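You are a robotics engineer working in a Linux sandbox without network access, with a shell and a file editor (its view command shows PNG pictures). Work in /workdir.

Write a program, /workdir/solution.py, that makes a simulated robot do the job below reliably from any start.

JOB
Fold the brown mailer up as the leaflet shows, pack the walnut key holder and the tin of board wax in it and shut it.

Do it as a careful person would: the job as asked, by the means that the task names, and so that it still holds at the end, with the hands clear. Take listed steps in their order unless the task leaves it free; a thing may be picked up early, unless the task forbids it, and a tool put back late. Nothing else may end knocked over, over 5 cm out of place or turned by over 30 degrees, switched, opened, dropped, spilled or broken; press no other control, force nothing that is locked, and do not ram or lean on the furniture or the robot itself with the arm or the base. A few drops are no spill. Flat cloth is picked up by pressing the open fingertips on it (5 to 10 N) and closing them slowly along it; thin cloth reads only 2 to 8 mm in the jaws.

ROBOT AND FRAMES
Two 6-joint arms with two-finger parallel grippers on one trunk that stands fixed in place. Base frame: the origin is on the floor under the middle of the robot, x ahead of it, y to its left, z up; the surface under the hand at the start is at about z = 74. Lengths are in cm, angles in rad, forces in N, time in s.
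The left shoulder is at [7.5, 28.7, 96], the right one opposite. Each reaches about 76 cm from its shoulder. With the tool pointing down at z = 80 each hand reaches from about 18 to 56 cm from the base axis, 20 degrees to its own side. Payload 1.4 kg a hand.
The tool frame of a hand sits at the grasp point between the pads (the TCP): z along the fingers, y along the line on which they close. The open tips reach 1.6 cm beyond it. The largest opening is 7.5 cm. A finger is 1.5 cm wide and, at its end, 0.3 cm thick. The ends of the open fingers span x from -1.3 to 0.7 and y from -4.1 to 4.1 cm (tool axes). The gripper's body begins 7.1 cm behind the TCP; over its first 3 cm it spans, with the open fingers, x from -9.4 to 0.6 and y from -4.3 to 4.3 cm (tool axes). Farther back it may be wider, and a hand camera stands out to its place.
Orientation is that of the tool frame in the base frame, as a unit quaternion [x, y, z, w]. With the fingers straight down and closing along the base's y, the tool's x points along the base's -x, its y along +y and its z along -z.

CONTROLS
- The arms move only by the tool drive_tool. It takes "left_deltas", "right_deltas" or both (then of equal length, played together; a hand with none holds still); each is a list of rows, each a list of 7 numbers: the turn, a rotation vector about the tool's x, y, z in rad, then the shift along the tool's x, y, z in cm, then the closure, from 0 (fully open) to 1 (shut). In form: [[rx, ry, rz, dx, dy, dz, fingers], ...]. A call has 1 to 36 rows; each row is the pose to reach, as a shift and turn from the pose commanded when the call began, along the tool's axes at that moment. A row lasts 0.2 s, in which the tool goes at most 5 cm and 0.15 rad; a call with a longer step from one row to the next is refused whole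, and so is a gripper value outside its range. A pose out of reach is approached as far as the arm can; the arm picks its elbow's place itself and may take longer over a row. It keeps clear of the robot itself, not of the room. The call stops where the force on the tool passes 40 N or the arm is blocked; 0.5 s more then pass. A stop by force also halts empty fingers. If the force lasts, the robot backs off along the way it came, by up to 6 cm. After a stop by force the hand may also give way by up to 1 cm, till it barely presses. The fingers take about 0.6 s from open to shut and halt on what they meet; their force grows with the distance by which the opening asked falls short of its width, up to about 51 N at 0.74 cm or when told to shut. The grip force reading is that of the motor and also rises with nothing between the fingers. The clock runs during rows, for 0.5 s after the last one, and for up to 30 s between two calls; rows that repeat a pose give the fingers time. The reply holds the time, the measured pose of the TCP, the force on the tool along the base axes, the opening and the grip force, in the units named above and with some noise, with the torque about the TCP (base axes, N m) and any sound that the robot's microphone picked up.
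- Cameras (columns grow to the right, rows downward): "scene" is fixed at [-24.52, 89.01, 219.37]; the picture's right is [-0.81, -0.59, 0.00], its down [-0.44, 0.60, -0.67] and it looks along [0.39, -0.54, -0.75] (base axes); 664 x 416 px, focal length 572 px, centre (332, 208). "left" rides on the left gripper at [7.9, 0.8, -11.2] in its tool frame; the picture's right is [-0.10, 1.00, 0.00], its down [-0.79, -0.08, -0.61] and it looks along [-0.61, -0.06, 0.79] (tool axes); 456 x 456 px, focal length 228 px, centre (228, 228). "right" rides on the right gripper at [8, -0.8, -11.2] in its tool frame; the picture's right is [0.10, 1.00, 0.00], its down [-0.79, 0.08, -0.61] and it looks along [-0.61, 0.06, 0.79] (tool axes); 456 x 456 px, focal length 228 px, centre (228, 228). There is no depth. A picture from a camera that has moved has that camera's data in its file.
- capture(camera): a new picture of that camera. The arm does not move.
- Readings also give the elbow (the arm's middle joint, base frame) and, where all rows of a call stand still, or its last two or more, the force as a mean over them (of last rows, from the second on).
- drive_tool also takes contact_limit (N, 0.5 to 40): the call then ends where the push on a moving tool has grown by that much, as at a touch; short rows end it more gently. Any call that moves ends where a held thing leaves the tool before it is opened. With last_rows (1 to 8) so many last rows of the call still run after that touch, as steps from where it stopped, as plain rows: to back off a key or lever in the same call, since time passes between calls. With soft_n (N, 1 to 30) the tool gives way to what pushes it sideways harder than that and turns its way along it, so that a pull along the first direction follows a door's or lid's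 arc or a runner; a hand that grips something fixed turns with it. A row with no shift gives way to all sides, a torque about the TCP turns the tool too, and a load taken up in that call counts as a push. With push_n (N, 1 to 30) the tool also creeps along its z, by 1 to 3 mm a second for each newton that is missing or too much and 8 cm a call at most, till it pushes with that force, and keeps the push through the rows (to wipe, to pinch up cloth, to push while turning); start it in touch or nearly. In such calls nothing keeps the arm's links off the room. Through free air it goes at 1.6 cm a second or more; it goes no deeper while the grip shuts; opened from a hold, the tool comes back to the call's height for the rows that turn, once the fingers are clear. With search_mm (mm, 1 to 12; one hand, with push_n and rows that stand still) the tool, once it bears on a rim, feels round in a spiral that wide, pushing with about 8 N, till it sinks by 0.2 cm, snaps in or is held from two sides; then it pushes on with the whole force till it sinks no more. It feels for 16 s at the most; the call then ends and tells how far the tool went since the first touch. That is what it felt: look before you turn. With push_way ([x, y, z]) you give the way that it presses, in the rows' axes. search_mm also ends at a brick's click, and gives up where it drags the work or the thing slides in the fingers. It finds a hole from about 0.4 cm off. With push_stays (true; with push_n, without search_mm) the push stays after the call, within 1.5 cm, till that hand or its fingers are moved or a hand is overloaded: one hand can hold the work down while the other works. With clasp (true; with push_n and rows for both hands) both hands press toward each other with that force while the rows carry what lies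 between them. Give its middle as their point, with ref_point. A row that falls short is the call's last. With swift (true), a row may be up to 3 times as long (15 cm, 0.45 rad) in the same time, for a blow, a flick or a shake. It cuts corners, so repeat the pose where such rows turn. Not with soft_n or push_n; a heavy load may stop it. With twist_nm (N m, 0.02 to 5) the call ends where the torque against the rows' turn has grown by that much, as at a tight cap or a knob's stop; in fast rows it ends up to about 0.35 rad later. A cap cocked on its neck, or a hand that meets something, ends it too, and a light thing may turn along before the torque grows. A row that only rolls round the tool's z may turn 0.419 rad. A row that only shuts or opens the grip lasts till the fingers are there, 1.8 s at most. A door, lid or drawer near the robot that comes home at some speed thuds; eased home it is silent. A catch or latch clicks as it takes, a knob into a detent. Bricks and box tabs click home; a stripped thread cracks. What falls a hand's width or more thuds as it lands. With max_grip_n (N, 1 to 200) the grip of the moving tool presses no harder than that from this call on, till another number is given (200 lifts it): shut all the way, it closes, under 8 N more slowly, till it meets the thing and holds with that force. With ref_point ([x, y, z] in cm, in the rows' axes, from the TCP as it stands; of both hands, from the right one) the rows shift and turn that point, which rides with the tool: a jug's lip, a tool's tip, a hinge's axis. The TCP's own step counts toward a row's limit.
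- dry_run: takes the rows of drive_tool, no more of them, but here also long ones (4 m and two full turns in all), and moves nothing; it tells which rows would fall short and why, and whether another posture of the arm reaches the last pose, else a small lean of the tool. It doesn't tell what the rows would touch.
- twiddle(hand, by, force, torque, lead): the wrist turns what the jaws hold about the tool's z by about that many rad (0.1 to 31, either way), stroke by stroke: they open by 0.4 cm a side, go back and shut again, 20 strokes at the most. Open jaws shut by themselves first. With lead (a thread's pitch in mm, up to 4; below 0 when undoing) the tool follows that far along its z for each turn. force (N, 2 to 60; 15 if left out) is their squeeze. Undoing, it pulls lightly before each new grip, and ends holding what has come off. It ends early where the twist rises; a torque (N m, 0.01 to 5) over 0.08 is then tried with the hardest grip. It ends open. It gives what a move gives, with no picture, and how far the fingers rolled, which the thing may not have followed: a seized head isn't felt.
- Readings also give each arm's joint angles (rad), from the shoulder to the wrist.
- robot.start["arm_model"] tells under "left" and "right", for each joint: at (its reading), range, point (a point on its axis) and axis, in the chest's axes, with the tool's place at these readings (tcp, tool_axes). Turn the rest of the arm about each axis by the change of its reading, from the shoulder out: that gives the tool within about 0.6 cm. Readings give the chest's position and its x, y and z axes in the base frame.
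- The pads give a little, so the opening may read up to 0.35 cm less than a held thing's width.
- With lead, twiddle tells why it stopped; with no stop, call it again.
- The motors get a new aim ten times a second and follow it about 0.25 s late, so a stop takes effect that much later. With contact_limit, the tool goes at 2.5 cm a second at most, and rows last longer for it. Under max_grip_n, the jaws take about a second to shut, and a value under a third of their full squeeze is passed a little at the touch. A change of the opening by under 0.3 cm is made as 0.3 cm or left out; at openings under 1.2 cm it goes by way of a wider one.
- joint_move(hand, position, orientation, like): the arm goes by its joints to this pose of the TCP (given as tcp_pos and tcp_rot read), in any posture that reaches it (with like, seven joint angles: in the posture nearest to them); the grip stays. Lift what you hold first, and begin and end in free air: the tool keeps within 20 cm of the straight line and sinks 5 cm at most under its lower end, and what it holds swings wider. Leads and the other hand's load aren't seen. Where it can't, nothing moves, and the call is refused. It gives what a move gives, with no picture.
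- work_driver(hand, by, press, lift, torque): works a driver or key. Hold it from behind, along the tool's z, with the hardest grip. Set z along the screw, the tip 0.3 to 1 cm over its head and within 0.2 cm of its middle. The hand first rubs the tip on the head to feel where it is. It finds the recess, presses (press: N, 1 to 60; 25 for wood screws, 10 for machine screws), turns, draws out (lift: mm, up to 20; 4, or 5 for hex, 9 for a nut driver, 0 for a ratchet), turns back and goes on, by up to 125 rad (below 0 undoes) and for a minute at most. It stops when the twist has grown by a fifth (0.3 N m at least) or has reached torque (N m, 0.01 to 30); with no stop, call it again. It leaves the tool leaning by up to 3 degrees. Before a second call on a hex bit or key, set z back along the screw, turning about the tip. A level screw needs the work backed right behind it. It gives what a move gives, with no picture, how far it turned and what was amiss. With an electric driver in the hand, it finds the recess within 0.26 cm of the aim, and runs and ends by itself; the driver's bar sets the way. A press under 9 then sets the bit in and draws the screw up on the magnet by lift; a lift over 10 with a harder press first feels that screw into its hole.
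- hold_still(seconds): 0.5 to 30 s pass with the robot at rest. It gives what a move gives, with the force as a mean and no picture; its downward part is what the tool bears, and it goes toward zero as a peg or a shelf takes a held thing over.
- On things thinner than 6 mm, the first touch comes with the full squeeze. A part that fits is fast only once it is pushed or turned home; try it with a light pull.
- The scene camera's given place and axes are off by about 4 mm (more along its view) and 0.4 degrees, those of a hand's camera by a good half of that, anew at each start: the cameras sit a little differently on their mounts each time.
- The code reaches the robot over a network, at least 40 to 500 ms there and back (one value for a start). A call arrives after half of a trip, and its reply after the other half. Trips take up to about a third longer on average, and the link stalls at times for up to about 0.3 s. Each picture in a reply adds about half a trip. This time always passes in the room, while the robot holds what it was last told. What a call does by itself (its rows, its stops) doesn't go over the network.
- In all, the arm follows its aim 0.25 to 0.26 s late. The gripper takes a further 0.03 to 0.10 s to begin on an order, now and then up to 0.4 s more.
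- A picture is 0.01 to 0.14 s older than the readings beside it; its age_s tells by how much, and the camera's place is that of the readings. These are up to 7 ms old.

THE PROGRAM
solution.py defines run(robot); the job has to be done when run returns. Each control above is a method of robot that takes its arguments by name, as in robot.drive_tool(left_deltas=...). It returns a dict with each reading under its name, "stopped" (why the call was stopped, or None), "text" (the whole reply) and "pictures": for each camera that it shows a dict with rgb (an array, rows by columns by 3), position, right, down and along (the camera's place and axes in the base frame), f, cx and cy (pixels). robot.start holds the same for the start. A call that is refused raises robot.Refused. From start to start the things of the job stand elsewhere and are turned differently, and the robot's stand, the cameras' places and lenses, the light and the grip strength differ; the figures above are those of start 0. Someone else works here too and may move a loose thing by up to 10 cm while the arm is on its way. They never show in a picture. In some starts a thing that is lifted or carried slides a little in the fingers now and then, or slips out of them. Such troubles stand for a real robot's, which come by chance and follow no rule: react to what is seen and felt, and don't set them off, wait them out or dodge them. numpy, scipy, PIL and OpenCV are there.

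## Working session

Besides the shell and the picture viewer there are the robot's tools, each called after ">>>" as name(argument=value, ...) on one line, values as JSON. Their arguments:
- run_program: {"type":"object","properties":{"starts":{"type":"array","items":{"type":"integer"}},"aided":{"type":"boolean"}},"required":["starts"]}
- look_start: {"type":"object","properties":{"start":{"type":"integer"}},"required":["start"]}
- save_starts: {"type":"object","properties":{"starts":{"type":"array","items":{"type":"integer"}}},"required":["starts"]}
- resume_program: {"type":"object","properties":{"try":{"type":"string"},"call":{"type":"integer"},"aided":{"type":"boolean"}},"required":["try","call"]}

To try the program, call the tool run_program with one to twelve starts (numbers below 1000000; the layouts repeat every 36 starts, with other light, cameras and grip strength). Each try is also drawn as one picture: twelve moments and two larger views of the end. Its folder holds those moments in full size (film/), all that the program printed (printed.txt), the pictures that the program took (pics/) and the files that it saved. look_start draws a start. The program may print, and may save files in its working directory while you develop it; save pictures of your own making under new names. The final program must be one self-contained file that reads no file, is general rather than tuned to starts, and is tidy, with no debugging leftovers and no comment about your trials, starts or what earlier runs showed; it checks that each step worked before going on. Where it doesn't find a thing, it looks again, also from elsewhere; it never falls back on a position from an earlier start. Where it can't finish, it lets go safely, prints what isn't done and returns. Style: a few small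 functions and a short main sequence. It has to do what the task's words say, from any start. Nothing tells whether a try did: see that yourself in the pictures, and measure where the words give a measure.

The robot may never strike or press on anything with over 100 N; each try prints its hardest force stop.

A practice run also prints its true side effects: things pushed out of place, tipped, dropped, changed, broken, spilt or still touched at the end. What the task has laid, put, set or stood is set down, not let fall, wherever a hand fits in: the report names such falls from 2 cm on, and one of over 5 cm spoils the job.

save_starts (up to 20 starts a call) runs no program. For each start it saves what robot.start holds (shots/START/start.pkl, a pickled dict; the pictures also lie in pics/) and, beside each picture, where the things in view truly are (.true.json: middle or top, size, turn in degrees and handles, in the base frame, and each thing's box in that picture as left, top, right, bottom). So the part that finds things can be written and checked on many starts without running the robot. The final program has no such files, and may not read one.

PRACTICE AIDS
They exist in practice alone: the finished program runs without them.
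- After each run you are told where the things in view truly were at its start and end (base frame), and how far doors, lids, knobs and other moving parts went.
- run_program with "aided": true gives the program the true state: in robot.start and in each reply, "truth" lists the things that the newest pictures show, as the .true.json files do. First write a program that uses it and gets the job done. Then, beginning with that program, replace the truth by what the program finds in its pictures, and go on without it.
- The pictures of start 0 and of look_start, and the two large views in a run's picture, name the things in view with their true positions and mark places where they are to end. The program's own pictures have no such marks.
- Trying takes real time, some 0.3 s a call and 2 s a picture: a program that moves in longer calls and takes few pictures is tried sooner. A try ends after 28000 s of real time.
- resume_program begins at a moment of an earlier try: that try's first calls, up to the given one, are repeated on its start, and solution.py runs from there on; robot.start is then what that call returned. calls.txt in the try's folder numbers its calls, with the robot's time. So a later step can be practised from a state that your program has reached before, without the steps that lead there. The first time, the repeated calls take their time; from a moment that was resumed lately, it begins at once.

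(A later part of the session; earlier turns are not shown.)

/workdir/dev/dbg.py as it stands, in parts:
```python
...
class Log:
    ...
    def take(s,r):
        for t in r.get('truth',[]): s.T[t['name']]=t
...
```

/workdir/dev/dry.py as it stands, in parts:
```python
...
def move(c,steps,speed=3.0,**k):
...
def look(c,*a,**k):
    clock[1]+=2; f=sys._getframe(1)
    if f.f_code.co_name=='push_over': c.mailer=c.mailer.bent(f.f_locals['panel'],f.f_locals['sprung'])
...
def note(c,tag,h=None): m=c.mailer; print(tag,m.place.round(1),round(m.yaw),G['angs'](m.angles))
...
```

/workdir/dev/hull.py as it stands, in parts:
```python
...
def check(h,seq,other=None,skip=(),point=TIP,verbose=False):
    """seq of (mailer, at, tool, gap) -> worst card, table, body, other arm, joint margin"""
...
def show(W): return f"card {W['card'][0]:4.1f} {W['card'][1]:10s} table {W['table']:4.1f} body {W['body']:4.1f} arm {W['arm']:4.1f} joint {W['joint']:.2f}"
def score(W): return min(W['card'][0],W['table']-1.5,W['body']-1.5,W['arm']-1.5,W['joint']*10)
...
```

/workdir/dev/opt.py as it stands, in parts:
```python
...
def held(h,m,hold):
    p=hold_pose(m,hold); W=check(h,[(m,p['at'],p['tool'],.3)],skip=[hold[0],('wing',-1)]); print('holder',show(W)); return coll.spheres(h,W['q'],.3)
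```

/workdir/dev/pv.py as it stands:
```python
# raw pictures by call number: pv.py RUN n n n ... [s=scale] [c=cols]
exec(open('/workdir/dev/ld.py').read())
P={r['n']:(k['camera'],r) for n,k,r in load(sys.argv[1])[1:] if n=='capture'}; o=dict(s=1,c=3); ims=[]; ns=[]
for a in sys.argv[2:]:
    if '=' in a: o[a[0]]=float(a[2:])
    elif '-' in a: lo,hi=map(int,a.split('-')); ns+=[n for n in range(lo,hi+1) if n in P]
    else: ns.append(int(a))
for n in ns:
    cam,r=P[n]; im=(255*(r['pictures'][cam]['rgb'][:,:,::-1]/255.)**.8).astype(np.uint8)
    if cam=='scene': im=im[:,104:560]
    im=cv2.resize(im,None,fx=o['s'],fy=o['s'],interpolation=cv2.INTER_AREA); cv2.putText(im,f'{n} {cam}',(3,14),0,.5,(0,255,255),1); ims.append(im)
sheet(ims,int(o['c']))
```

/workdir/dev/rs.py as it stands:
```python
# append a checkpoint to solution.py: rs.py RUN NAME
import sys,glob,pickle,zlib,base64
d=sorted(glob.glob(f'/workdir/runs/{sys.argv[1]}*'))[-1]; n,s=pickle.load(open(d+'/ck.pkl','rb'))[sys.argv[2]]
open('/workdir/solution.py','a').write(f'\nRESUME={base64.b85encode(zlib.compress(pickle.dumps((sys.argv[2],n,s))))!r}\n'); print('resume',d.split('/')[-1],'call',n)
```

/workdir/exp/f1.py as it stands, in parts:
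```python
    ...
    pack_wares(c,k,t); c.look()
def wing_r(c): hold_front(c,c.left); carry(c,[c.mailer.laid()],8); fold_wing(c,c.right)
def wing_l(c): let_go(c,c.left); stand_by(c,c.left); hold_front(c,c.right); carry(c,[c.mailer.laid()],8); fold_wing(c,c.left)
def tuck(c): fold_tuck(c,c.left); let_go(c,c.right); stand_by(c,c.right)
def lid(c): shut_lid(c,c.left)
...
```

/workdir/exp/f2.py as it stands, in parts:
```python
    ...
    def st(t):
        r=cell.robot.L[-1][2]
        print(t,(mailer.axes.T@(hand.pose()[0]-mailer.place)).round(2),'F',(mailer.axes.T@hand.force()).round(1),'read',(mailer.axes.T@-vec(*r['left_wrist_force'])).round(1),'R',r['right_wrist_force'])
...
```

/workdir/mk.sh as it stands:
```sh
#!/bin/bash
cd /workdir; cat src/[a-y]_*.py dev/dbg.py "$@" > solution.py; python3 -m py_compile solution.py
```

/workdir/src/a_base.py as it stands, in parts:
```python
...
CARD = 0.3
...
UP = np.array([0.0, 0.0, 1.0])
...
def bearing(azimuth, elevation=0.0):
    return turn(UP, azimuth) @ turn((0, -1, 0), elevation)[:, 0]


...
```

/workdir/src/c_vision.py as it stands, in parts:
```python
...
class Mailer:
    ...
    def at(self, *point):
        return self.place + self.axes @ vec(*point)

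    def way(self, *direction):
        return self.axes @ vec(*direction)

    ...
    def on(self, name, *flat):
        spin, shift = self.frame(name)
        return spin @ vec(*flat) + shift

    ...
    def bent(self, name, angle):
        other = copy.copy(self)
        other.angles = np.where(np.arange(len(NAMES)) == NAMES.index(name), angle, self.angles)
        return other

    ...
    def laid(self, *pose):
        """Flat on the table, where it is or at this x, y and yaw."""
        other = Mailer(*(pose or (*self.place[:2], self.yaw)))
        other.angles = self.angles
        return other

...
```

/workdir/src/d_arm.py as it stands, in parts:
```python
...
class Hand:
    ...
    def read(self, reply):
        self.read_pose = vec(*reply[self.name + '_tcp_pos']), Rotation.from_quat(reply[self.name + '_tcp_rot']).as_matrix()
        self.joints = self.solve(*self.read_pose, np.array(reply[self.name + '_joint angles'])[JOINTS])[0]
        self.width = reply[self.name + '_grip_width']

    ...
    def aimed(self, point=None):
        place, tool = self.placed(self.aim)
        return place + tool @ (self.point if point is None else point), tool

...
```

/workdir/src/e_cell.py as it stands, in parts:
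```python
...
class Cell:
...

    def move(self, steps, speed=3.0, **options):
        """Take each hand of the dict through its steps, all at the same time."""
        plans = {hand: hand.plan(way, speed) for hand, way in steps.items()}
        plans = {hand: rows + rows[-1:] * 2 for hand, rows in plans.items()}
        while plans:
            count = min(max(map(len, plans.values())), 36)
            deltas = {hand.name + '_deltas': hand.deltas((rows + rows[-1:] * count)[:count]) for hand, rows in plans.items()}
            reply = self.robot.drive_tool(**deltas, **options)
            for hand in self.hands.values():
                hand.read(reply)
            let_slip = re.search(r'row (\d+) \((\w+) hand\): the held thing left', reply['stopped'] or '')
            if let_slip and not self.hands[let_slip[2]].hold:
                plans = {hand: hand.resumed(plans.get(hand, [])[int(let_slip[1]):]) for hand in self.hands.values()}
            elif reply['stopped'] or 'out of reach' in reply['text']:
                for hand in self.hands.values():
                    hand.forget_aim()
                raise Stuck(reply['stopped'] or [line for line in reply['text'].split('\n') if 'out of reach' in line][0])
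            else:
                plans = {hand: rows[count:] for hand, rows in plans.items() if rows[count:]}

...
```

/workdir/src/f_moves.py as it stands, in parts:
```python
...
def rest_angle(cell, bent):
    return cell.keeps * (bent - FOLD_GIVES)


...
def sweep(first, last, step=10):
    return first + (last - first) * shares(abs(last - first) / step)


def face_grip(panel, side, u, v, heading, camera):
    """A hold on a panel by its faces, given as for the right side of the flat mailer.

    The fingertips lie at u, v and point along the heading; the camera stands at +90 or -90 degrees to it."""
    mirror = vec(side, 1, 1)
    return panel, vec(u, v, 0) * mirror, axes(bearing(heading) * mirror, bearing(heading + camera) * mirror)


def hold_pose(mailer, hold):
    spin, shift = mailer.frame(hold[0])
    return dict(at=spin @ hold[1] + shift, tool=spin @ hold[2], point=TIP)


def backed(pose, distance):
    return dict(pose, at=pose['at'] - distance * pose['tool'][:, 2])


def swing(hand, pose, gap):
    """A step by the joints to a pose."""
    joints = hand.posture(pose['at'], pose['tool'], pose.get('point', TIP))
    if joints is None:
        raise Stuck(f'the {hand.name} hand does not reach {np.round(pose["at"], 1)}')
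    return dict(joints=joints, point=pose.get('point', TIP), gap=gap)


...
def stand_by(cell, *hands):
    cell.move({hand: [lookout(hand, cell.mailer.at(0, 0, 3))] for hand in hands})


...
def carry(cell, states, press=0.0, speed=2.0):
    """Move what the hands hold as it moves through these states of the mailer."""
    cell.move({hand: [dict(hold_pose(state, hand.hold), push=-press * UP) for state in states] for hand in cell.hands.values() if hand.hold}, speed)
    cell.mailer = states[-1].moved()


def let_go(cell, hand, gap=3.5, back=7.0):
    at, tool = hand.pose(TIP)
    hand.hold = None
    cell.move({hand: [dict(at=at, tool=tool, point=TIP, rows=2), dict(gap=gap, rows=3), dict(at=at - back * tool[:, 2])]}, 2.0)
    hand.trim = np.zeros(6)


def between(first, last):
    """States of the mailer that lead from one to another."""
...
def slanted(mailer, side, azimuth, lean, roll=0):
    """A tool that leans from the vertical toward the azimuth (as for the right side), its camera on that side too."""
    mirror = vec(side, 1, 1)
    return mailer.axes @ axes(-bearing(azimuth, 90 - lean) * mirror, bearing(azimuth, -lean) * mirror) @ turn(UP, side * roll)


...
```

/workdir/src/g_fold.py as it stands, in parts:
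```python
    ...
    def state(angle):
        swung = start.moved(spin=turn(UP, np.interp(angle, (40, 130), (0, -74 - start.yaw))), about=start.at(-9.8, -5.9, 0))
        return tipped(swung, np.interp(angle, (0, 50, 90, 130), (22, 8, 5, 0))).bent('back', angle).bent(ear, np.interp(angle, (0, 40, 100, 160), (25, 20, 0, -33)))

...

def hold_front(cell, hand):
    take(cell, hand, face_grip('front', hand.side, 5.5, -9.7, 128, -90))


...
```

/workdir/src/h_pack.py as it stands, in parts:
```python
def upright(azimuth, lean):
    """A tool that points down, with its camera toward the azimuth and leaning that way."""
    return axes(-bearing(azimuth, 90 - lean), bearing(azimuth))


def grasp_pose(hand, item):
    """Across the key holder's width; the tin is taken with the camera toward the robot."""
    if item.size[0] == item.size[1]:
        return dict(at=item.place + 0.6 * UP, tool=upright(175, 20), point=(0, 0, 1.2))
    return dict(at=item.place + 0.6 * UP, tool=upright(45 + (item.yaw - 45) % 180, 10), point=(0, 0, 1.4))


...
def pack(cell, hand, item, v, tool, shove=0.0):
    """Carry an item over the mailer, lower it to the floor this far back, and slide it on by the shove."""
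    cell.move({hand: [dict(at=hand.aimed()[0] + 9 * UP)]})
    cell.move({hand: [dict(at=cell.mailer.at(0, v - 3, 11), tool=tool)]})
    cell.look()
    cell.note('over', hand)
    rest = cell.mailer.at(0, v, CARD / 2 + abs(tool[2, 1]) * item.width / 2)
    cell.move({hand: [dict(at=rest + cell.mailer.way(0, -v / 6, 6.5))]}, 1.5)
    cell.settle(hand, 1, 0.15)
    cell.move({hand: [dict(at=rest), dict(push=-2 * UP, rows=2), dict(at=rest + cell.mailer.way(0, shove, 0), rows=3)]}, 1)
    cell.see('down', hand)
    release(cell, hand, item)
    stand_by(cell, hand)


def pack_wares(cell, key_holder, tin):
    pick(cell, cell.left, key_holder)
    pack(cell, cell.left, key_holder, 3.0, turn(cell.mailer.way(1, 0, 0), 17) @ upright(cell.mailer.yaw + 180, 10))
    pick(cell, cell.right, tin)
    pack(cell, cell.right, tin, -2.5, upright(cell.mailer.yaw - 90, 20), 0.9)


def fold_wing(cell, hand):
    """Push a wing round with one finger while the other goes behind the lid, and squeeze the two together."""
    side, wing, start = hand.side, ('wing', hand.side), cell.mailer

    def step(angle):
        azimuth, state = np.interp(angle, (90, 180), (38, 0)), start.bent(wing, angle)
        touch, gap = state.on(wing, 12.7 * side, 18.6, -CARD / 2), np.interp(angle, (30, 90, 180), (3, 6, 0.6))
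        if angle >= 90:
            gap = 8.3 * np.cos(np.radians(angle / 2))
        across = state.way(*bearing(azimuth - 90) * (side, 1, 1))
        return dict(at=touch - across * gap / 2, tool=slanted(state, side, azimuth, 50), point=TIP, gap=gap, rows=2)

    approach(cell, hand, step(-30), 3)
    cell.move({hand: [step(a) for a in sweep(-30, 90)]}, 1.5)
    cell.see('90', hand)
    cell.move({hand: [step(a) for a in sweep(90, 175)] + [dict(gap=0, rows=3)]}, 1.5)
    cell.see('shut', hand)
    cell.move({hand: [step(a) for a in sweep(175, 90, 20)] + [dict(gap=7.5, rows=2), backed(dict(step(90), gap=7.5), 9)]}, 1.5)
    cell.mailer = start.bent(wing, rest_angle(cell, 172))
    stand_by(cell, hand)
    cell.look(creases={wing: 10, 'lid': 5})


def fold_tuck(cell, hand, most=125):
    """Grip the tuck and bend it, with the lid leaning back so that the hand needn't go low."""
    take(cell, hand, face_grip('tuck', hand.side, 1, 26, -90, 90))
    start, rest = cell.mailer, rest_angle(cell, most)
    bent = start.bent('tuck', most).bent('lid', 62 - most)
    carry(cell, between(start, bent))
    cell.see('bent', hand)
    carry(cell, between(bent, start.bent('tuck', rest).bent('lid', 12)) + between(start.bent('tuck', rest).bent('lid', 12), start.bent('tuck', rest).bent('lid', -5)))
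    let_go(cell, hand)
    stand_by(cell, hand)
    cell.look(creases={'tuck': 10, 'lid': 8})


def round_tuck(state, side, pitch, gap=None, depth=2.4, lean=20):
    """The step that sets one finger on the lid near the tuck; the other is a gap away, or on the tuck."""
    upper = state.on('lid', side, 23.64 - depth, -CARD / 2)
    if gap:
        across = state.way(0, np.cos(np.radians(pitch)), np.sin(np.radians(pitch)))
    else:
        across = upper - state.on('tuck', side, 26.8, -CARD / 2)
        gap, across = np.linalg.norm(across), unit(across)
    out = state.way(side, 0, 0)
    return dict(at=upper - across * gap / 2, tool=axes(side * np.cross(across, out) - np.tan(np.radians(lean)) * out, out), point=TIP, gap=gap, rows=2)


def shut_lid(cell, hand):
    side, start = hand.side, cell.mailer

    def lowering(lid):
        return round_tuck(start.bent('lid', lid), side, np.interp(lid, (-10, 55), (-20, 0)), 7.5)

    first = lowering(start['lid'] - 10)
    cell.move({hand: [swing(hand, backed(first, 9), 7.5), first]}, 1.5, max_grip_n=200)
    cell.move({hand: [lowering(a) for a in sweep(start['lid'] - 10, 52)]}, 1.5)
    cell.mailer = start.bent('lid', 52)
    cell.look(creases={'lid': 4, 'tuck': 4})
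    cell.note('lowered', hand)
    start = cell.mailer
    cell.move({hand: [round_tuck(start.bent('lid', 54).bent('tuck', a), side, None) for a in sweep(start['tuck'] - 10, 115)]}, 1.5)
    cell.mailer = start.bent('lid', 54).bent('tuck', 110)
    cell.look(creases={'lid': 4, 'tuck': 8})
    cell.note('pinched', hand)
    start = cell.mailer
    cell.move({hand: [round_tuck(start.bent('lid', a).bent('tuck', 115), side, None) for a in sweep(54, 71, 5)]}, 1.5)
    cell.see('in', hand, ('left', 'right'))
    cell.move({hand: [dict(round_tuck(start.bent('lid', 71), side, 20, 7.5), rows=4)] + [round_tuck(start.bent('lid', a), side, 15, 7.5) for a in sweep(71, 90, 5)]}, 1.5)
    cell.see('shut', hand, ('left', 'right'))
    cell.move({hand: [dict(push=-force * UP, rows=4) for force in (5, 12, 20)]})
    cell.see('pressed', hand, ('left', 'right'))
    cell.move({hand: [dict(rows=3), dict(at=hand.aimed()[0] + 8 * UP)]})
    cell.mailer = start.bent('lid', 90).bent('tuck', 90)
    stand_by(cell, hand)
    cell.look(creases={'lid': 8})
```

```bash
cd /workdir; cat > dev/s8.py <<'E'
for f in('ld','hull','opt'): exec(open(f'/workdir/dev/{f}.py').read())
def step(start,side,angle,az0,lean,roll,vf,az1=0):
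    wing=('wing',side); azimuth,st=np.interp(angle,(90,180),(az0,az1)),start.bent(wing,angle)
    touch,gap=st.on(wing,12.7*side,vf,-CARD/2),np.interp(angle,(30,90),(3,6.3))
    if angle>90: gap=8.3*np.cos(np.radians(angle/2))+.5
    return st.bent(wing,max(angle,0)),touch-st.way(*bearing(azimuth-90)*(side,1,1))*gap/2,slanted(st,side,azimuth,lean,roll),gap
for h in(HR,HL):
  for pose in((42,2,-87),(40,10,-87)):
    m=state(*pose,front=90,back=90,fe=90,be=90,o=90,t=90,i=90); out=[]
    for az0,lean,roll,vf in itertools.product((20,30,38),(25,35,45,55),(0,180),(18.6,20)):
        S=[step(m,h.side,a,az0,lean,roll,vf) for a in(-30,0,45,90,120,150,175)]; S.insert(0,(S[0][0],S[0][1]-7*S[0][2][:,2],*S[0][2:]))
        W=check(h,S,skip=[('wing',h.side),'lid','tuck'][:1]); 
        if W['joint']>0: out.append((round(score(W),1),az0,lean,roll,vf,show(W)))
    print(h.name,pose,len(out)); [print('  ',*o) for o in sorted(out,key=lambda o:-o[0])[:5]]
E
python3 dev/s8.py
```

```text
right (42, 2, -87) 24
   0.2 20 35 180 18.6 card  0.2 tip:lid    table 12.7 body 18.3 arm 99.0 joint 0.07
   0.2 20 35 180 20 card  0.2 tip:lid    table 14.1 body 18.8 arm 99.0 joint 0.07
   0.2 20 45 0 20 card  0.2 tip:lid    table 15.0 body 19.9 arm 99.0 joint 0.07
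   0.2 20 45 180 18.6 card  0.2 tip:lid    table 10.5 body 17.8 arm 99.0 joint 0.07
   0.2 20 45 180 20 card  0.2 tip:lid    table 11.9 body 18.3 arm 99.0 joint 0.07
right (40, 10, -87) 33
   0.2 20 35 180 18.6 card  0.2 tip:lid    table 12.7 body 16.9 arm 99.0 joint 0.07
   0.2 20 35 180 20 card  0.2 tip:lid    table 14.1 body 17.4 arm 99.0 joint 0.07
   0.2 20 45 0 20 card  0.2 tip:lid    table 15.0 body 17.9 arm 99.0 joint 0.07
   0.2 20 45 180 18.6 card  0.2 tip:lid    table 10.5 body 16.4 arm 99.0 joint 0.07
   0.2 20 45 180 20 card  0.2 tip:lid    table 11.9 body 16.9 arm 99.0 joint 0.07
left (42, 2, -87) 33
   0.2 20 35 180 18.6 card  0.2 tip:lid    table 12.7 body 20.0 arm 99.0 joint 0.07
   0.2 20 35 180 20 card  0.2 tip:lid    table 14.1 body 20.1 arm 99.0 joint 0.07
   0.2 20 45 0 20 card  0.2 tip:lid    table 15.0 body 21.3 arm 99.0 joint 0.07
   0.2 20 45 180 18.6 card  0.2 tip:lid    table 10.5 body 19.0 arm 99.0 joint 0.07
   0.2 20 45 180 20 card  0.2 tip:lid    table 11.9 body 19.5 arm 99.0 joint 0.07
left (40, 10, -87) 27
   0.2 20 35 180 18.6 card  0.2 tip:lid    table 12.7 body 20.6 arm 99.0 joint 0.07
   0.2 20 35 180 20 card  0.2 tip:lid    table 14.1 body 21.1 arm 99.0 joint 0.07
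   0.2 20 45 0 20 card  0.2 tip:lid    table 15.0 body 22.9 arm 99.0 joint 0.07
   0.2 20 45 180 18.6 card  0.2 tip:lid    table 10.5 body 20.0 arm 99.0 joint 0.07
   0.2 20 45 180 20 card  0.2 tip:lid    table 11.9 body 20.6 arm 99.0 joint 0.07
```

```bash
cd /workdir; python3 - <<'E'
p='/workdir/src/h_pack.py'; s=open(p).read()
s=s.replace("""    cell.move({hand: [dict(at=hand.aimed()[0] + 9 * UP)]})
    cell.move({hand: [dict(at=cell.mailer.at(0, v - 3, 11), tool=tool)]})
""","""    cell.move({hand: [dict(at=hand.aimed()[0] + 7 * UP), dict(at=cell.mailer.at(20 * hand.side, -6, 10), tool=tool), dict(at=cell.mailer.at(0, -3, 10))]})
""").replace("- 90, 20), 0.9)","- 90, 22), 0.9)").replace("upright(175, 20)","upright(175, 22)").replace("12.7 * side, 18.6,","12.7 * side, 19.2,")
s=s.replace("""def fold_wing(cell, hand):
    \"\"\"Push a wing round with one finger while the other goes behind the lid, and squeeze the two together.\"\"\"
""","""def fold_wing(cell, hand):
    \"\"\"Push a wing round with one finger while the other goes behind the lid, and squeeze the two together.\"\"\"
    carry(cell, between(cell.mailer, cell.mailer.laid(42, 4, -90 - 24 * hand.side)), 1)
    carry(cell, [cell.mailer], 8)
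    cell.look(1, 3)
""")
s=s.replace("""    take(cell, hand, face_grip('tuck', hand.side, 1, 26, -90, 90))""","""    carry(cell, between(cell.mailer, cell.mailer.laid(42, 6, -85)), 1)
    carry(cell, [cell.mailer], 8)
    cell.look(1, 3)
    take(cell, hand, face_grip('tuck', hand.side, 1, 26, -90, 90))""")
open(p,'w').write(s)
p='/workdir/exp/f1.py'; s=open(p).read()
s=s.replace("carry(c,[c.mailer.laid()],8); fold_wing","fold_wing")
open(p,'w').write(s)
E
cat > dev/d.sh <<'E'
#!/bin/bash
cd /workdir; python3 dev/dry.py ${1:-9} | grep -v '^[a-z]\|^  [a-z]' | cut -c1-170 | sed 's/\(== [a-z_]*\).*/\1/'
E
chmod +x dev/d.sh; ./mk.sh exp/f1.py; python3 dev/rs.py 060 seat_r; dev/d.sh
```

```text
resume 060_start9 call 265
   !! l card 0.2 fing:lid packing:1367 let_go:808
   !! l card -0.1 fing:lid packing:1369 pack_wares:1177 pack:1171 release:1157
   !! r card 0.5 fing:lid packing:1369 pack_wares:1179 pack:1167
   !! r card 0.5 fing:lid packing:1369 pack_wares:1179 pack:1169
   !! r card 0.6 fing:lid packing:1369 pack_wares:1179 pack:1171 release:1157
== packing
   !! r card -0.3 fing:tuck wing_r:1370 fold_wing:1198
   !! r card -0.4 fing:tuck wing_r:1370 fold_wing:1200
   !! r card -0.2 fing:tuck wing_r:1370 fold_wing:1202
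== wing_r
   !! l card -0.3 fing:tuck wing_l:1371 fold_wing:1198
   !! l card -0.4 fing:tuck wing_l:1371 fold_wing:1200
   !! l card -0.2 fing:tuck wing_l:1371 fold_wing:1202
== wing_l
STUCK the left hand does not reach [ 47.8   7.5 103.2] ['tuck:1372', 'fold_tuck:1213', 'take:795', 'fork:788', 'swing:755']
```

```bash
cd /workdir; cat > dev/s8.py <<'E'
for f in('ld','hull','opt'): exec(open(f'/workdir/dev/{f}.py').read())
h=HL; out=[]
for pose in((42,6,-85),(42,6,-65),(42,6,-105),(38,8,-90)):
  m=state(*pose,front=90,back=90,fe=90,be=90,o=90,t=90,i=90,w=100)
  oth=held(HR,m,face_grip('front',1,5.5,-9.7,128,-90))
  for head,cam,u,back in itertools.product((-90,-110,-130,-145),(90,-90),(1,4),(35,50,63)):
    H=face_grip('tuck',-1,u,26,head,cam); S=[]
    for s in [m]+between(m,m.bent('tuck',125).bent('lid',-back))[2::3]+[m.bent('tuck',125).bent('lid',-back),m.bent('tuck',67).bent('lid',-5)]:
        p=hold_pose(s,H); S.append((s,p['at'],p['tool'],.3))
    S.insert(0,(m,S[0][1]-6*S[0][2][:,2]+UP,S[0][2],3.5)); W=check(h,S,oth,skip=['tuck'])
    if W['joint']>0: out.append((round(score(W),1),pose,head,cam,u,back,show(W)))
print(len(out)); [print('  ',*o) for o in sorted(out,key=lambda o:-o[0])[:14]]
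E
python3 dev/s8.py | grep -v holder
```

```text
186
   0.3 (42, 6, -85) -130 90 1 35 card  0.7 fing:Lw    table 11.5 body  7.7 arm  1.8 joint 0.07
   0.3 (42, 6, -65) -130 90 1 35 card  0.7 fing:Lw    table 11.5 body  5.9 arm  1.8 joint 0.07
   0.3 (42, 6, -105) -130 90 1 35 card  0.7 fing:Lw    table 11.5 body 10.3 arm  1.8 joint 0.07
   0.1 (38, 8, -90) -130 90 1 35 card  0.7 fing:Lw    table 11.5 body  5.8 arm  1.6 joint 0.07
   -0.1 (42, 6, -85) -110 90 1 63 card  1.0 tip:lid    table 12.7 body 15.4 arm  1.4 joint 0.07
   -0.1 (42, 6, -65) -110 90 1 63 card  1.0 tip:lid    table 12.7 body 16.0 arm  1.4 joint 0.10
   -0.1 (42, 6, -105) -110 90 1 63 card  1.0 tip:lid    table 12.7 body 15.5 arm  1.4 joint 0.07
   -0.1 (38, 8, -90) -110 90 1 63 card  1.0 tip:lid    table 12.7 body 13.0 arm  1.4 joint 0.07
   -0.2 (42, 6, -105) -90 90 4 63 card  1.2 tip:lid    table 13.0 body 15.8 arm  1.3 joint 0.07
   -0.3 (42, 6, -85) -110 90 4 63 card  0.8 fing:Lw    table 12.7 body 15.1 arm  1.2 joint 0.07
   -0.3 (42, 6, -65) -110 90 4 63 card  0.8 fing:Lw    table 12.7 body 14.8 arm  1.2 joint 0.16
   -0.3 (42, 6, -105) -110 90 4 63 card  0.8 fing:Lw    table 12.7 body 15.8 arm  1.2 joint 0.07
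   -0.3 (38, 8, -90) -110 90 4 63 card  0.8 fing:Lw    table 12.7 body 12.8 arm  1.2 joint 0.07
   -0.5 (42, 6, -85) -90 90 4 63 card  1.2 tip:lid    table 13.0 body 17.1 arm  1.0 joint 0.07
```

```bash
cd /workdir; python3 - <<'E'
p='/workdir/src/h_pack.py'; s=open(p).read()
s=s.replace("face_grip('tuck', hand.side, 1, 26, -90, 90)","face_grip('tuck', hand.side, 1.5, 26, -127, 90)").replace("bent('lid', 62 - most)","bent('lid', -40)")
s=s.replace("""between(bent, start.bent('tuck', rest).bent('lid', 12)) + between(start.bent('tuck', rest).bent('lid', 12), start.bent('tuck', rest).bent('lid', -5)))""","""between(bent, start.bent('tuck', rest).bent('lid', -5)))""")
open(p,'w').write(s)
E
./mk.sh exp/f1.py; python3 dev/rs.py 060 seat_r; dev/d.sh | tail -n +15
```

```text
resume 060_start9 call 265
   !! arms -0.7  tuck:1372 fold_tuck:1216 carry:801
   !! arms 0.1  tuck:1372 fold_tuck:1218 carry:801
== tuck
STUCK the left hand does not reach [49.1 10.7 98.4] ['lid:1373', 'shut_lid:1243', 'swing:755']
```

```bash
cd /workdir; python3 - <<'E'
p='/workdir/src/h_pack.py'; s=open(p).read()
s=s.replace("side, np.interp(lid, (-10, 55), (-20, 0)), 7.5)","side, np.interp(lid, (0, 55), (8, 0)), 7.5, np.interp(lid, (25, 55), (1.8, 2.4)))").replace("depth=2.4, lean=20","depth=2.4, lean=25").replace("backed(first, 9)","backed(first, 8)")
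open(p,'w').write(s)
p='/workdir/src/g_fold.py'; s=open(p).read()
s=s.replace("def hold_front(cell, hand):\n    take(cell, hand, face_grip('front', hand.side, 5.5, -9.7, 128, -90))","def hold_front(cell, hand, heading=128):\n    take(cell, hand, face_grip('front', hand.side, 5.5, -9.7, heading, -90))")
open(p,'w').write(s)
p='/workdir/exp/f1.py'; s=open(p).read()
s=s.replace("hold_front(c,c.right); fold_wing","hold_front(c,c.right,140); fold_wing")
open(p,'w').write(s)
E
./mk.sh exp/f1.py; python3 dev/rs.py 060 seat_r; dev/d.sh | tail -n +11
```

```text
resume 060_start9 call 265
   !! r card -0.2 fing:Ri wing_l:1371 hold_front:1038 take:795 fork:790
   !! r card -0.3 fing:Ri wing_l:1371 hold_front:1038 take:796 shut:772
   !! l card -0.3 fing:tuck wing_l:1371 fold_wing:1198
   !! l card -0.4 fing:tuck wing_l:1371 fold_wing:1200
   !! l card -0.2 fing:tuck wing_l:1371 fold_wing:1202
== wing_l
   !! r card -0.3 fing:Ri tuck:1372 let_go:808
== tuck
   !! l card -0.9 fing:tuck lid:1373 shut_lid:1244
   !! l card -1.0 fing:tuck lid:1373 shut_lid:1256
   !! l card -1.0 fing:tuck lid:1373 shut_lid:1258
   !! l card -1.0 fing:tuck lid:1373 shut_lid:1260
== lid
```

```bash
cd /workdir; sed -i "s/face_grip('front', hand.side, 5.5, -9.7, heading, -90)/face_grip('front', hand.side, 5.5 - (heading - 128) \/ 9, -9.7, heading, -90)/" src/g_fold.py; ./mk.sh exp/f1.py; python3 dev/rs.py 060 seat_r; dev/d.sh | tail -n +11 | head -7
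```

```text
resume 060_start9 call 265
   !! r card 0.6 fing:Ri wing_l:1371 hold_front:1038 take:795 fork:790
   !! r card -0.0 fing:front wing_l:1371 hold_front:1038 take:796 shut:772
   !! l card -0.3 fing:tuck wing_l:1371 fold_wing:1198
   !! l card -0.4 fing:tuck wing_l:1371 fold_wing:1200
   !! l card -0.2 fing:tuck wing_l:1371 fold_wing:1202
== wing_l
   !! arms 0.3  tuck:1372 fold_tuck:1216 carry:801
```

>>> resume_program(try="060_start9", call=265, aided=true)

```text
start 9: the program ran to its end; ended at 680 s after 115 calls; force stops 0; side effects: order box lid is still touched; order box flap is still touched; picture: runs/061_start9/film.png
truly, at the start (base frame, cm): brown mailer middle [44.8, 1.3, 74.1], turned -76.0 degrees; walnut key holder middle [42.8, 35.0, 74.9], turned 156.0 degrees; brown mailer inside top [45.2, 1.4, 74.3], turned -76.0 degrees; tin of board wax middle [42.3, -29.7, 74.9], turned 151.0 degrees; brown mailer left front ear middle [33.3, 10.9, 74.1], turned to -0.0 degrees (shut 90.0, open 0.0); brown mailer right front ear middle [39.1, -12.6, 74.1], turned to -0.0 degrees (shut 90.0, open 0.0); brown mailer left outer wall middle [41.7, 13.9, 74.1], turned to -0.0 degrees (shut 90.0, open 0.0); brown mailer left wall top middle [40.9, 17.3, 74.1], turned to 0.0 degrees (shut 90.0, open 0.0); brown mailer left inner wall middle [40.1, 20.6, 74.1], turned to 0.0 degrees (shut 90.0, open 0.0); brown mailer front wall middle [36.1, -0.9, 74.1], turned to 0.0 degrees (shut 90.0, open 0.0); brown mailer right outer wall middle [48.0, -11.3, 74.1], turned to -0.0 degrees (shut 90.0, open 0.0); brown mailer right wall top middle [48.8, -14.7, 74.1], turned to 0.0 degrees (shut 90.0, open 0.0); brown mailer left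 back ear middle [50.6, 15.2, 74.1], turned to 0.0 degrees (shut 90.0, open 0.0); brown mailer right inner wall middle [49.6, -18.1, 74.1], turned to 0.0 degrees (shut 90.0, open 0.0); brown mailer back wall middle [53.6, 3.5, 74.1], turned to -0.0 degrees (shut 90.0, open 0.0); brown mailer right back ear middle [56.4, -8.3, 74.1], turned to 0.0 degrees (shut 90.0, open 0.0)
truly, at the end (base frame, cm): brown mailer middle [38.1, 4.4, 74.1], turned -83.0 degrees; walnut key holder middle [41.7, 4.3, 75.2], turned 98.0 degrees; brown mailer inside top [38.5, 4.5, 74.3], turned -83.0 degrees; tin of board wax middle [36.6, 4.1, 75.2], turned 163.0 degrees; brown mailer lid middle [43.2, 5.1, 86.2], turned to 5.5 degrees (shut 90.0, open 0.0); brown mailer tuck flap middle [40.0, 4.7, 92.9], turned to 60.1 degrees (shut 90.0, open 0.0); brown mailer left lid wing middle [41.7, 16.0, 86.2], turned to 1.4 degrees (shut 90.0, open 0.0); brown mailer left wall top middle [36.9, 13.9, 80.4], turned to 92.8 degrees (shut 90.0, open 0.0); brown mailer back wall middle [43.9, 5.2, 77.3], turned to 91.2 degrees (shut 90.0, open 0.0); brown mailer front wall middle [32.3, 3.7, 77.3], turned to 89.8 degrees (shut 90.0, open 0.0); brown mailer left inner wall middle [37.0, 13.5, 77.3], turned to 86.5 degrees (shut 90.0, open 0.0); brown mailer right lid wing middle [44.5, -5.9, 86.2], turned to 1.3 degrees (shut 90.0, open 0.0); brown mailer left outer wall middle [36.9, 14.2, 77.3], turned to 89.6 degrees (shut 90.0, open 0.0); brown mailer right wall top middle [39.3, -5.0, 80.4], turned to 92.7 degrees (shut 90.0, open 0.0); brown mailer right inner wall middle [39.3, -4.6, 77.3], turned to 86.6 degrees (shut 90.0, open 0.0); brown mailer right back ear middle [42.5, -4.6, 77.1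], turned to 89.5 degrees (shut 90.0, open 0.0)
truly, parts that move: brown mailer left front ear turns from 90 (shut) to 0 (open) degrees: -0 at the start, -0 to 89.5 on the way, 89.5 at the end; brown mailer right front ear turns from 90 (shut) to 0 (open) degrees: -0 at the start, -0 to 89.8 on the way, 89.5 at the end; brown mailer left outer wall turns from 90 (shut) to 0 (open) degrees: -0 at the start, -0 to 89.8 on the way, 89.6 at the end; brown mailer left wall top turns from 90 (shut) to 0 (open) degrees: 0 at the start, 0 to 94.8 on the way, 92.8 at the end; brown mailer left inner wall turns from 90 (shut) to 0 (open) degrees: 0 at the start, 0 to 87.1 on the way, 86.5 at the end; brown mailer front wall turns from 90 (shut) to 0 (open) degrees: 0 at the start, 0 to 91.2 on the way, 89.8 at the end; brown mailer right outer wall turns from 90 (shut) to 0 (open) degrees: -0 at the start, -0 to 90.3 on the way, 89.6 at the end; brown mailer right wall top turns from 90 (shut) to 0 (open) degrees: 0 at the start, 0 to 98.6 on the way, 92.7 at the end
3.4 10.1] F [-1. -2.  6.] w 4.15
[284] down front=89 back=89 Lfe=90 Lbe=90 Lo=90 Lt=93 Li=86 w 4.15 tip [0.2 2.5 1.2] F [-0.  2. -3.] [42.9, 2.8, 74.1] -88.0
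  seen [ 42.1 -27.6  74. ] 0.0 (4.600001335144043, 4.399998664855957) [([42.3, -27.7, 74.9], 150.0)]
  held 5.24 [ 42.02 -27.61  74.57]
[296] over: [42.6  3.   0.2] -87 t0 true [42.9  2.8  0.1] -88 t0 q[389  10] front=87/89 back=91/89 Rfe=77/90 Rbe=87/90 Ro=90/90 Rt=90/93 Ri=89/86 Lfe=77/90 Lbe=83/90 Lo=88/90 Lt=89/93 Li=92/86 | tip [-0.5 -3.3 10.3] F [ 1. -0.  2.] w 5.24
[300] down front=89 back=89 Rfe=90 Rbe=90 Ro=90 Rt=93 Ri=86 w 5.24 tip [ 0.1 -1.4  0.3] F [-0. -0. -1.] [42.9, 2.8, 74.1] -88.0
[304] == packing: [42.7  3.   0.2] -88 t0 true [42.9  2.8  0.1] -88 t0 q[488   9] front=87/89 back=91/89 Rfe=77/90 Rbe=87/90 Ro=90/90 Rt=90/93 Ri=89/86 Lfe=78/90 Lbe=83/90 Lo=89/90 Lt=89/93 Li=91/86
[319] 90 front=91 back=91 lid=15 Rfe=90 Rbe=90 Ro=90 Rt=93 Ri=86 w 5.88 tip [ 7.4  5.6 12.9] F [-2. -2. -2.] [41.8, 3.8, 74.3] -115.0
[321] shut front=90 back=91 lid=8 Rfe=90 Rbe=90 Ro=90 Rt=93 Ri=86 w 0.0 tip [ 5.2  5.7 12.7] F [-4.  1. -3.] [41.8, 3.9, 74.2] -115.0
[325] == wing_r: [41.3  4.3  0.2] -114 t0 true [41.7  3.8  0.1] -115 t0 q[247  17] front=90/90 back=91/91 Rfe=77/90 Rbe=87/90 Ro=90/90 Rt=92/93 Ri=87/86 Rw=93/2 Lfe=78/90 Lbe=82/90 Lo=89/90 Lt=90/93 Li=90/86
[342] 90 front=91 back=91 lid=21 Lfe=90 Lbe=90 Lo=90 Lt=93 Li=86 w 5.88 tip [-7.2  4.9 13. ] F [ 2. -2. -1.] [41.9, 3.9, 74.3] -65.0
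[344] shut front=90 back=91 lid=12 Lfe=90 Lbe=90 Lo=90 Lt=93 Li=86 w 0.0 tip [-4.9  5.  13. ] F [ 1.  0. -1.] [41.9, 3.9, 74.2] -65.0
[348] == wing_l: [41.6  4.2  0.1] -65 t0 true [41.9  3.9  0.1] -65 t0 q[190  35] front=90/90 back=91/91 Rfe=77/90 Rbe=87/90 Ro=90/90 Rt=91/93 Ri=88/87 Rw=93/1 Lfe=78/90 Lbe=82/90 Lo=89/90 Lt=90/93 Li=90/86 Lw=113/2
[365] bent front=89 back=85 lid=-20 tuck=113 Lfe=90 Lbe=90 Lo=90 Lt=93 Li=86 w 0.2 tip [-1.2 10.4 16.4] F [ 4. 11. -2.] [43.7, 5.2, 74.2] -86.0
[372] == tuck: [43.2  5.6  0.2] -84 t1 true [43.5  5.3  0.2] -85 t0 q[192  65] front=91/90 back=92/90 tuck=59/59 Rfe=79/90 Rbe=86/90 Ro=90/90 Rt=93/93 Ri=87/87 Rw=94/1 Lfe=79/90 Lbe=82/90 Lo=88/90 Lt=92/93 Li=90/86 Lw=112/1
STUCK the mailer is not where it should be ['lid:1373', 'shut_lid:1246', 'look:717']
[380] end: [43.2  5.6  0.2] -84 t1 true [38.1  4.4  0.1] -83 t0 q[171 200] front=91/90 back=92/91 lid=52/6 tuck=59/60 Rfe=79/90 Rbe=86/90 Ro=90/90 Rt=93/93 Ri=87/87 Rw=94/1 Lfe=79/90 Lbe=82/90 Lo=88/90 Lt=92/93 Li=90/86 Lw=112/1
```

```bash
cd /workdir; python3 dev/pv.py 061 319 321 365 375 376 380 s=0.75 c=3
```

```text
(no output)
```

View /workdir/view/a.png

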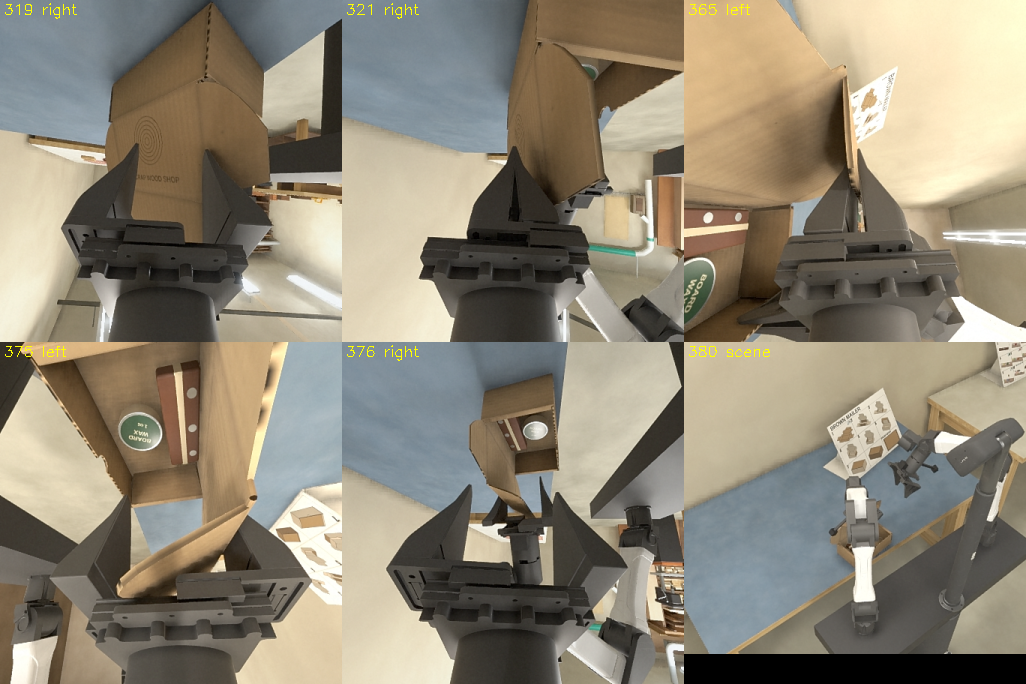

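```bash
cd /workdir; python3 - <<'E'
p='/workdir/src/h_pack.py'; s=open(p).read()
s=s.replace("""    carry(cell, between(cell.mailer, cell.mailer.laid(42, 4, -90 - 24 * hand.side)), 1)
    carry(cell, [cell.mailer], 8)
    cell.look(1, 3)
""","""    holder = cell.other(hand)
    take(cell, holder, face_grip('lid', holder.side, 4.5, 21.8, -130, 90))
    carry(cell, between(cell.mailer, cell.mailer.laid(42, 4, -90 - 24 * hand.side).bent('lid', 0).bent('tuck', 0)), 0)
    carry(cell, [cell.mailer], 4)
    cell.look(1, 3, 0.2, {'lid': 4})
    cell.note('clamped', holder)
""")
s=s.replace("""    cell.mailer = start.bent(wing, rest_angle(cell, 172))
    stand_by(cell, hand)
    cell.look(creases={wing: 10, 'lid': 5})""","""    cell.mailer = start.bent(wing, 70)
    stand_by(cell, hand)
    let_go(cell, holder, back=10)
    stand_by(cell, holder)
    cell.look(creases={wing: 30, 'lid': 5})""")
s=s.replace("most=125","most=112").replace("bent('lid', -40)","bent('lid', -17)").replace("start.bent('tuck', rest).bent('lid', -5)","start.bent('tuck', rest).bent('lid', 0)").replace("26, -127, 90","26, -130, 90")
a=s.index("    def lowering(lid):"); b=s.index("    cell.mailer = start.bent('lid', 52)")
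s=s[:a]+"""    def lowering(lid, tuck=start['tuck'] + 8):
        step = round_tuck(start, side, np.interp(lid, (0, 55), (8, 0)), 7.5)
        return dict(step, at=start.bent('lid', lid).bent('tuck', tuck).on('tuck', side, 26.9, -0.4) + step['at'] - start.on('lid', side, 21.24, -CARD / 2) + 7.5 * start.way(0, 1, 0) * abs(step['tool'][:, 1] @ start.way(0, 1, 0)) + 7.5 * UP * abs(step['tool'][2, 1]))

    first = lowering(start['lid'], start['tuck'] - 15)
    cell.move({hand: [swing(hand, backed(first, 4), 7.5), first]}, 1.5, max_grip_n=200)
    cell.move({hand: [lowering(start['lid'] + 3)] + [lowering(a) for a in sweep(start['lid'] + 3, 52)]}, 1.5)
"""+s[b:]
s=s.replace("cell.mailer = start.bent('lid', 52)\n    cell.look(creases={'lid': 4, 'tuck': 4})","cell.mailer = start.bent('lid', 52).bent('tuck', start['tuck'] + 8)\n    cell.look(1, 3, creases={'lid': 8, 'tuck': 8})")
open(p,'w').write(s)
p='/workdir/src/e_cell.py'; s=open(p).read()
s=s.replace("    def move(self, steps","    def other(self, hand):\n        return self.left if hand is self.right else self.right\n\n    def move(self, steps")
open(p,'w').write(s)
p='/workdir/exp/f1.py'; s=open(p).read()
s=s.replace("hold_front(c,c.left); fold_wing","fold_wing").replace("let_go(c,c.left); stand_by(c,c.left); hold_front(c,c.right,140); fold_wing","fold_wing").replace("def tuck(c): ","def tuck(c): hold_front(c,c.right,140); ")
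open(p,'w').write(s)
E
./mk.sh exp/f1.py; python3 dev/rs.py 061 packing; dev/d.sh
```

```text
resume 061_start9 call 304
   !! r card -0.1 fing:tuck wing_r:1379 fold_wing:1204
   !! r card -0.0 fing:tuck wing_r:1379 fold_wing:1206
   !! r card 0.1 fing:tuck wing_r:1379 fold_wing:1208
   !! l card -0.1 fing:tuck wing_r:1379 fold_wing:1211 let_go:811
== wing_r
   !! r card -0.0 fing:tuck wing_l:1380 fold_wing:1188 take:799 shut:775
   !! l card -0.1 fing:tuck wing_l:1380 fold_wing:1204
   !! l card -0.0 fing:tuck wing_l:1380 fold_wing:1206
   !! l card 0.1 fing:tuck wing_l:1380 fold_wing:1208
   !! r card -0.3 fing:tuck wing_l:1380 fold_wing:1211 let_go:811
== wing_l
   !! r card 0.6 fing:Ri tuck:1381 hold_front:1041 take:798 fork:793
   !! r card -0.0 fing:front tuck:1381 hold_front:1041 take:799 shut:775
   !! r card -0.0 fing:front tuck:1381 let_go:811
== tuck
   !! l card -1.1 fing:tuck lid:1382 shut_lid:1253
   !! l card -1.0 fing:tuck lid:1382 shut_lid:1265
   !! l card -1.0 fing:tuck lid:1382 shut_lid:1267
   !! l card -1.0 fing:tuck lid:1382 shut_lid:1269
== lid
```

>>> resume_program(try="061_start9", call=304, aided=true)

```text
start 9: the program ran to its end; ended at 717 s after 97 calls; force stops 0; side effects: none; picture: runs/062_start9/film.png
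truly, at the start (base frame, cm): brown mailer middle [44.8, 1.3, 74.1], turned -76.0 degrees; walnut key holder middle [42.8, 35.0, 74.9], turned 156.0 degrees; brown mailer inside top [45.2, 1.4, 74.3], turned -76.0 degrees; tin of board wax middle [42.3, -29.7, 74.9], turned 151.0 degrees; brown mailer left front ear middle [33.3, 10.9, 74.1], turned to -0.0 degrees (shut 90.0, open 0.0); brown mailer right front ear middle [39.1, -12.6, 74.1], turned to -0.0 degrees (shut 90.0, open 0.0); brown mailer left outer wall middle [41.7, 13.9, 74.1], turned to -0.0 degrees (shut 90.0, open 0.0); brown mailer left wall top middle [40.9, 17.3, 74.1], turned to 0.0 degrees (shut 90.0, open 0.0); brown mailer left inner wall middle [40.1, 20.6, 74.1], turned to 0.0 degrees (shut 90.0, open 0.0); brown mailer front wall middle [36.1, -0.9, 74.1], turned to 0.0 degrees (shut 90.0, open 0.0); brown mailer right outer wall middle [48.0, -11.3, 74.1], turned to -0.0 degrees (shut 90.0, open 0.0); brown mailer right wall top middle [48.8, -14.7, 74.1], turned to 0.0 degrees (shut 90.0, open 0.0); brown mailer left back ear middle [50.6, 15.2, 74.1], turned to 0.0 degrees (shut 90.0, open 0.0); brown mailer right inner wall middle [49.6, -18.1, 74.1], turned to 0.0 degrees (shut 90.0, open 0.0); brown mailer back wall middle [53.6, 3.5, 74.1], turned to -0.0 degrees (shut 90.0, open 0.0); brown mailer right back ear middle [56.4, -8.3, 74.1], turned to 0.0 degrees (shut 90.0, open 0.0)
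truly, at the end (base frame, cm): brown mailer middle [47.0, 4.9, 74.1], turned -86.0 degrees; walnut key holder middle [50.3, 5.1, 75.2], turned 97.0 degrees; tin of board wax middle [44.3, 4.2, 75.2], turned 162.0 degrees; brown mailer left lid wing middle [46.1, 13.3, 81.9], turned to 96.0 degrees (shut 90.0, open 0.0); brown mailer right lid wing middle [47.3, -3.6, 81.9], turned to 95.6 degrees (shut 90.0, open 0.0); brown mailer tuck flap middle [40.7, 4.4, 86.9], turned to 39.8 degrees (shut 90.0, open 0.0); brown mailer left wall top middle [46.3, 14.4, 80.4], turned to 93.2 degrees (shut 90.0, open 0.0); brown mailer right wall top middle [47.7, -4.6, 80.4], turned to 93.1 degrees (shut 90.0, open 0.0); brown mailer left outer wall middle [46.3, 14.7, 77.3], turned to 89.6 degrees (shut 90.0, open 0.0); brown mailer right outer wall middle [47.8, -4.9, 77.3], turned to 89.6 degrees (shut 90.0, open 0.0); brown mailer right inner wall middle [47.7, -4.2, 77.3], turned to 86.3 degrees (shut 90.0, open 0.0); brown mailer lid middle [48.1, 5.0, 83.8], turned to 53.3 degrees (shut 90.0, open 0.0); brown mailer front wall middle [41.2, 4.5, 77.3], turned to 90.9 degrees (shut 90.0, open 0.0)
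truly, parts that move: brown mailer left front ear turns from 90 (shut) to 0 (open) degrees: -0 at the start, -0 to 89.5 on the way, 89.5 at the end; brown mailer right front ear turns from 90 (shut) to 0 (open) degrees: -0 at the start, -0 to 89.5 on the way, 89.5 at the end; brown mailer left outer wall turns from 90 (shut) to 0 (open) degrees: -0 at the start, -0 to 89.6 on the way, 89.6 at the end; brown mailer left wall top turns from 90 (shut) to 0 (open) degrees: 0 at the start, 0 to 94.6 on the way, 93.2 at the end; brown mailer left inner wall turns from 90 (shut) to 0 (open) degrees: 0 at the start, 0 to 86.2 on the way, 86.2 at the end; brown mailer front wall turns from 90 (shut) to 0 (open) degrees: 0 at the start, 0 to 90.9 on the way, 90.9 at the end; brown mailer right outer wall turns from 90 (shut) to 0 (open) degrees: -0 at the start, -0 to 89.6 on the way, 89.6 at the end; brown mailer right wall top turns from 90 (shut) to 0 (open) degrees: 0 at the start, 0 to 93.2 on the way, 93.1 at the end
113 t0 q[400  16] front=87/89 back=91/91 Rfe=77/90 Rbe=87/90 Ro=90/90 Rt=92/93 Ri=86/86 Rw=96/96 Lfe=78/90 Lbe=83/90 Lo=89/90 Lt=90/93 Li=90/86
[339] clamped: [42.9  4.7  0.2] -67 t1 true [43.3  4.4  0.1] -68 t0 q[228   8] front=87/90 back=91/91 Rfe=77/90 Rbe=87/90 Ro=90/90 Rt=93/93 Ri=86/86 Rw=96/96 Lfe=78/90 Lbe=83/90 Lo=89/90 Lt=91/93 Li=89/86 | tip [ 4.1  5.  15.4] F [-2.  1. -8.] w 0.2
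[342] 90 front=90 back=91 lid=4 Lfe=90 Lbe=90 Lo=90 Lt=93 Li=86 Lw=78 w 5.92 tip [-8.   3.6 12.7] F [ 3. -0. -0.] [43.3, 4.3, 74.1] -67.0
[344] shut front=90 back=91 Lfe=90 Lbe=90 Lo=90 Lt=93 Li=86 Lw=172 w 0.65 tip [-5.6  5.1 12.5] F [3. 0. 0.] [43.4, 4.2, 74.2] -68.0
[350] == wing_l: [43.1  4.5  0.2] -68 t1 true [43.4  4.2  0.1] -68 t0 q[449   3] front=87/90 back=91/91 Rfe=77/90 Rbe=87/90 Ro=90/90 Rt=94/93 Ri=85/86 Rw=96/96 Lfe=78/90 Lbe=83/90 Lo=89/90 Lt=91/93 Li=89/86 Lw=95/96
[373] bent front=90 back=90 lid=-6 tuck=97 Lfe=90 Lbe=90 Lo=90 Lt=93 Li=86 Lw=96 w 0.2 tip [-1.2  6.6 17.6] F [ 2.  5. -1.] [43.8, 5.4, 74.4] -86.0
[380] == tuck: [43.4  5.6  0.3] -86 t1 true [43.7  5.4  0.3] -86 t1 q[241   4] front=92/90 back=90/90 tuck=54/51 Rfe=78/90 Rbe=87/90 Ro=91/90 Rt=95/93 Ri=85/86 Rw=95/96 Lfe=78/90 Lbe=83/90 Lo=89/90 Lt=91/93 Li=89/86 Lw=96/96
[384] lowered: [42.3  5.3  0.3] -84 t1 true [42.8  5.1  0.1] -85 t0 q[248  30] front=91/90 back=90/90 lid=50/49 tuck=47/66 Rfe=78/90 Rbe=87/90 Ro=90/90 Rt=95/93 Ri=85/86 Rw=95/96 Lfe=78/90 Lbe=84/90 Lo=89/90 Lt=91/93 Li=89/86 Lw=96/96 | tip [-1.  -1.4 12.9] F [ 1.  0. -2.] w 7.51
[388] pinched: [44.5  5.3  0.2] -85 t1 true [45.   5.   0.1] -86 t0 q[313 102] front=89/90 back=92/90 lid=58/59 tuck=97/69 Rfe=78/90 Rbe=86/90 Ro=90/90 Rt=95/93 Ri=85/86 Rw=95/96 Lfe=78/90 Lbe=84/90 Lo=87/90 Lt=91/93 Li=89/86 Lw=95/96 | tip [-1.1 -5.2 11.1] F [ 1.  2. -1.] w 3.26
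[391] in front=90 back=90 lid=75 tuck=68 Lfe=90 Lbe=90 Lo=90 Lt=93 Li=86 Lw=96 w 3.26 tip [-0.7 -4.   8.2] F [-0.  0.  0.] [47.2, 4.9, 74.1] -86.0
[394] shut front=90 back=91 lid=86 tuck=50 Lfe=90 Lbe=90 Lo=90 Lt=93 Li=86 Lw=96 w 7.51 tip [-0.6 -6.4  6.1] F [ 2.  1. -5.] [47.0, 4.9, 74.1] -86.0
[397] pressed front=91 back=91 lid=87 tuck=29 Lfe=90 Lbe=90 Lo=90 Lt=93 Li=86 Lw=96 w 7.51 tip [-0.7 -6.3  5.7] F [  1.   0. -23.] [47.0, 4.9, 74.1] -86.0
[401] == lid: [46.6  5.3  0.2] -85 t1 true [47.   4.9  0.1] -86 t0 q[327 104] front=89/91 back=92/91 lid=80/53 tuck=89/40 Rfe=78/90 Rbe=86/90 Ro=90/90 Rt=95/93 Ri=85/86 Rw=95/96 Lfe=79/90 Lbe=83/90 Lo=87/90 Lt=91/93 Li=89/86 Lw=95/96
```

```bash
cd /workdir; python3 dev/pv.py 062 383-388 s=0.75 c=3
```

```text
(no output)
```

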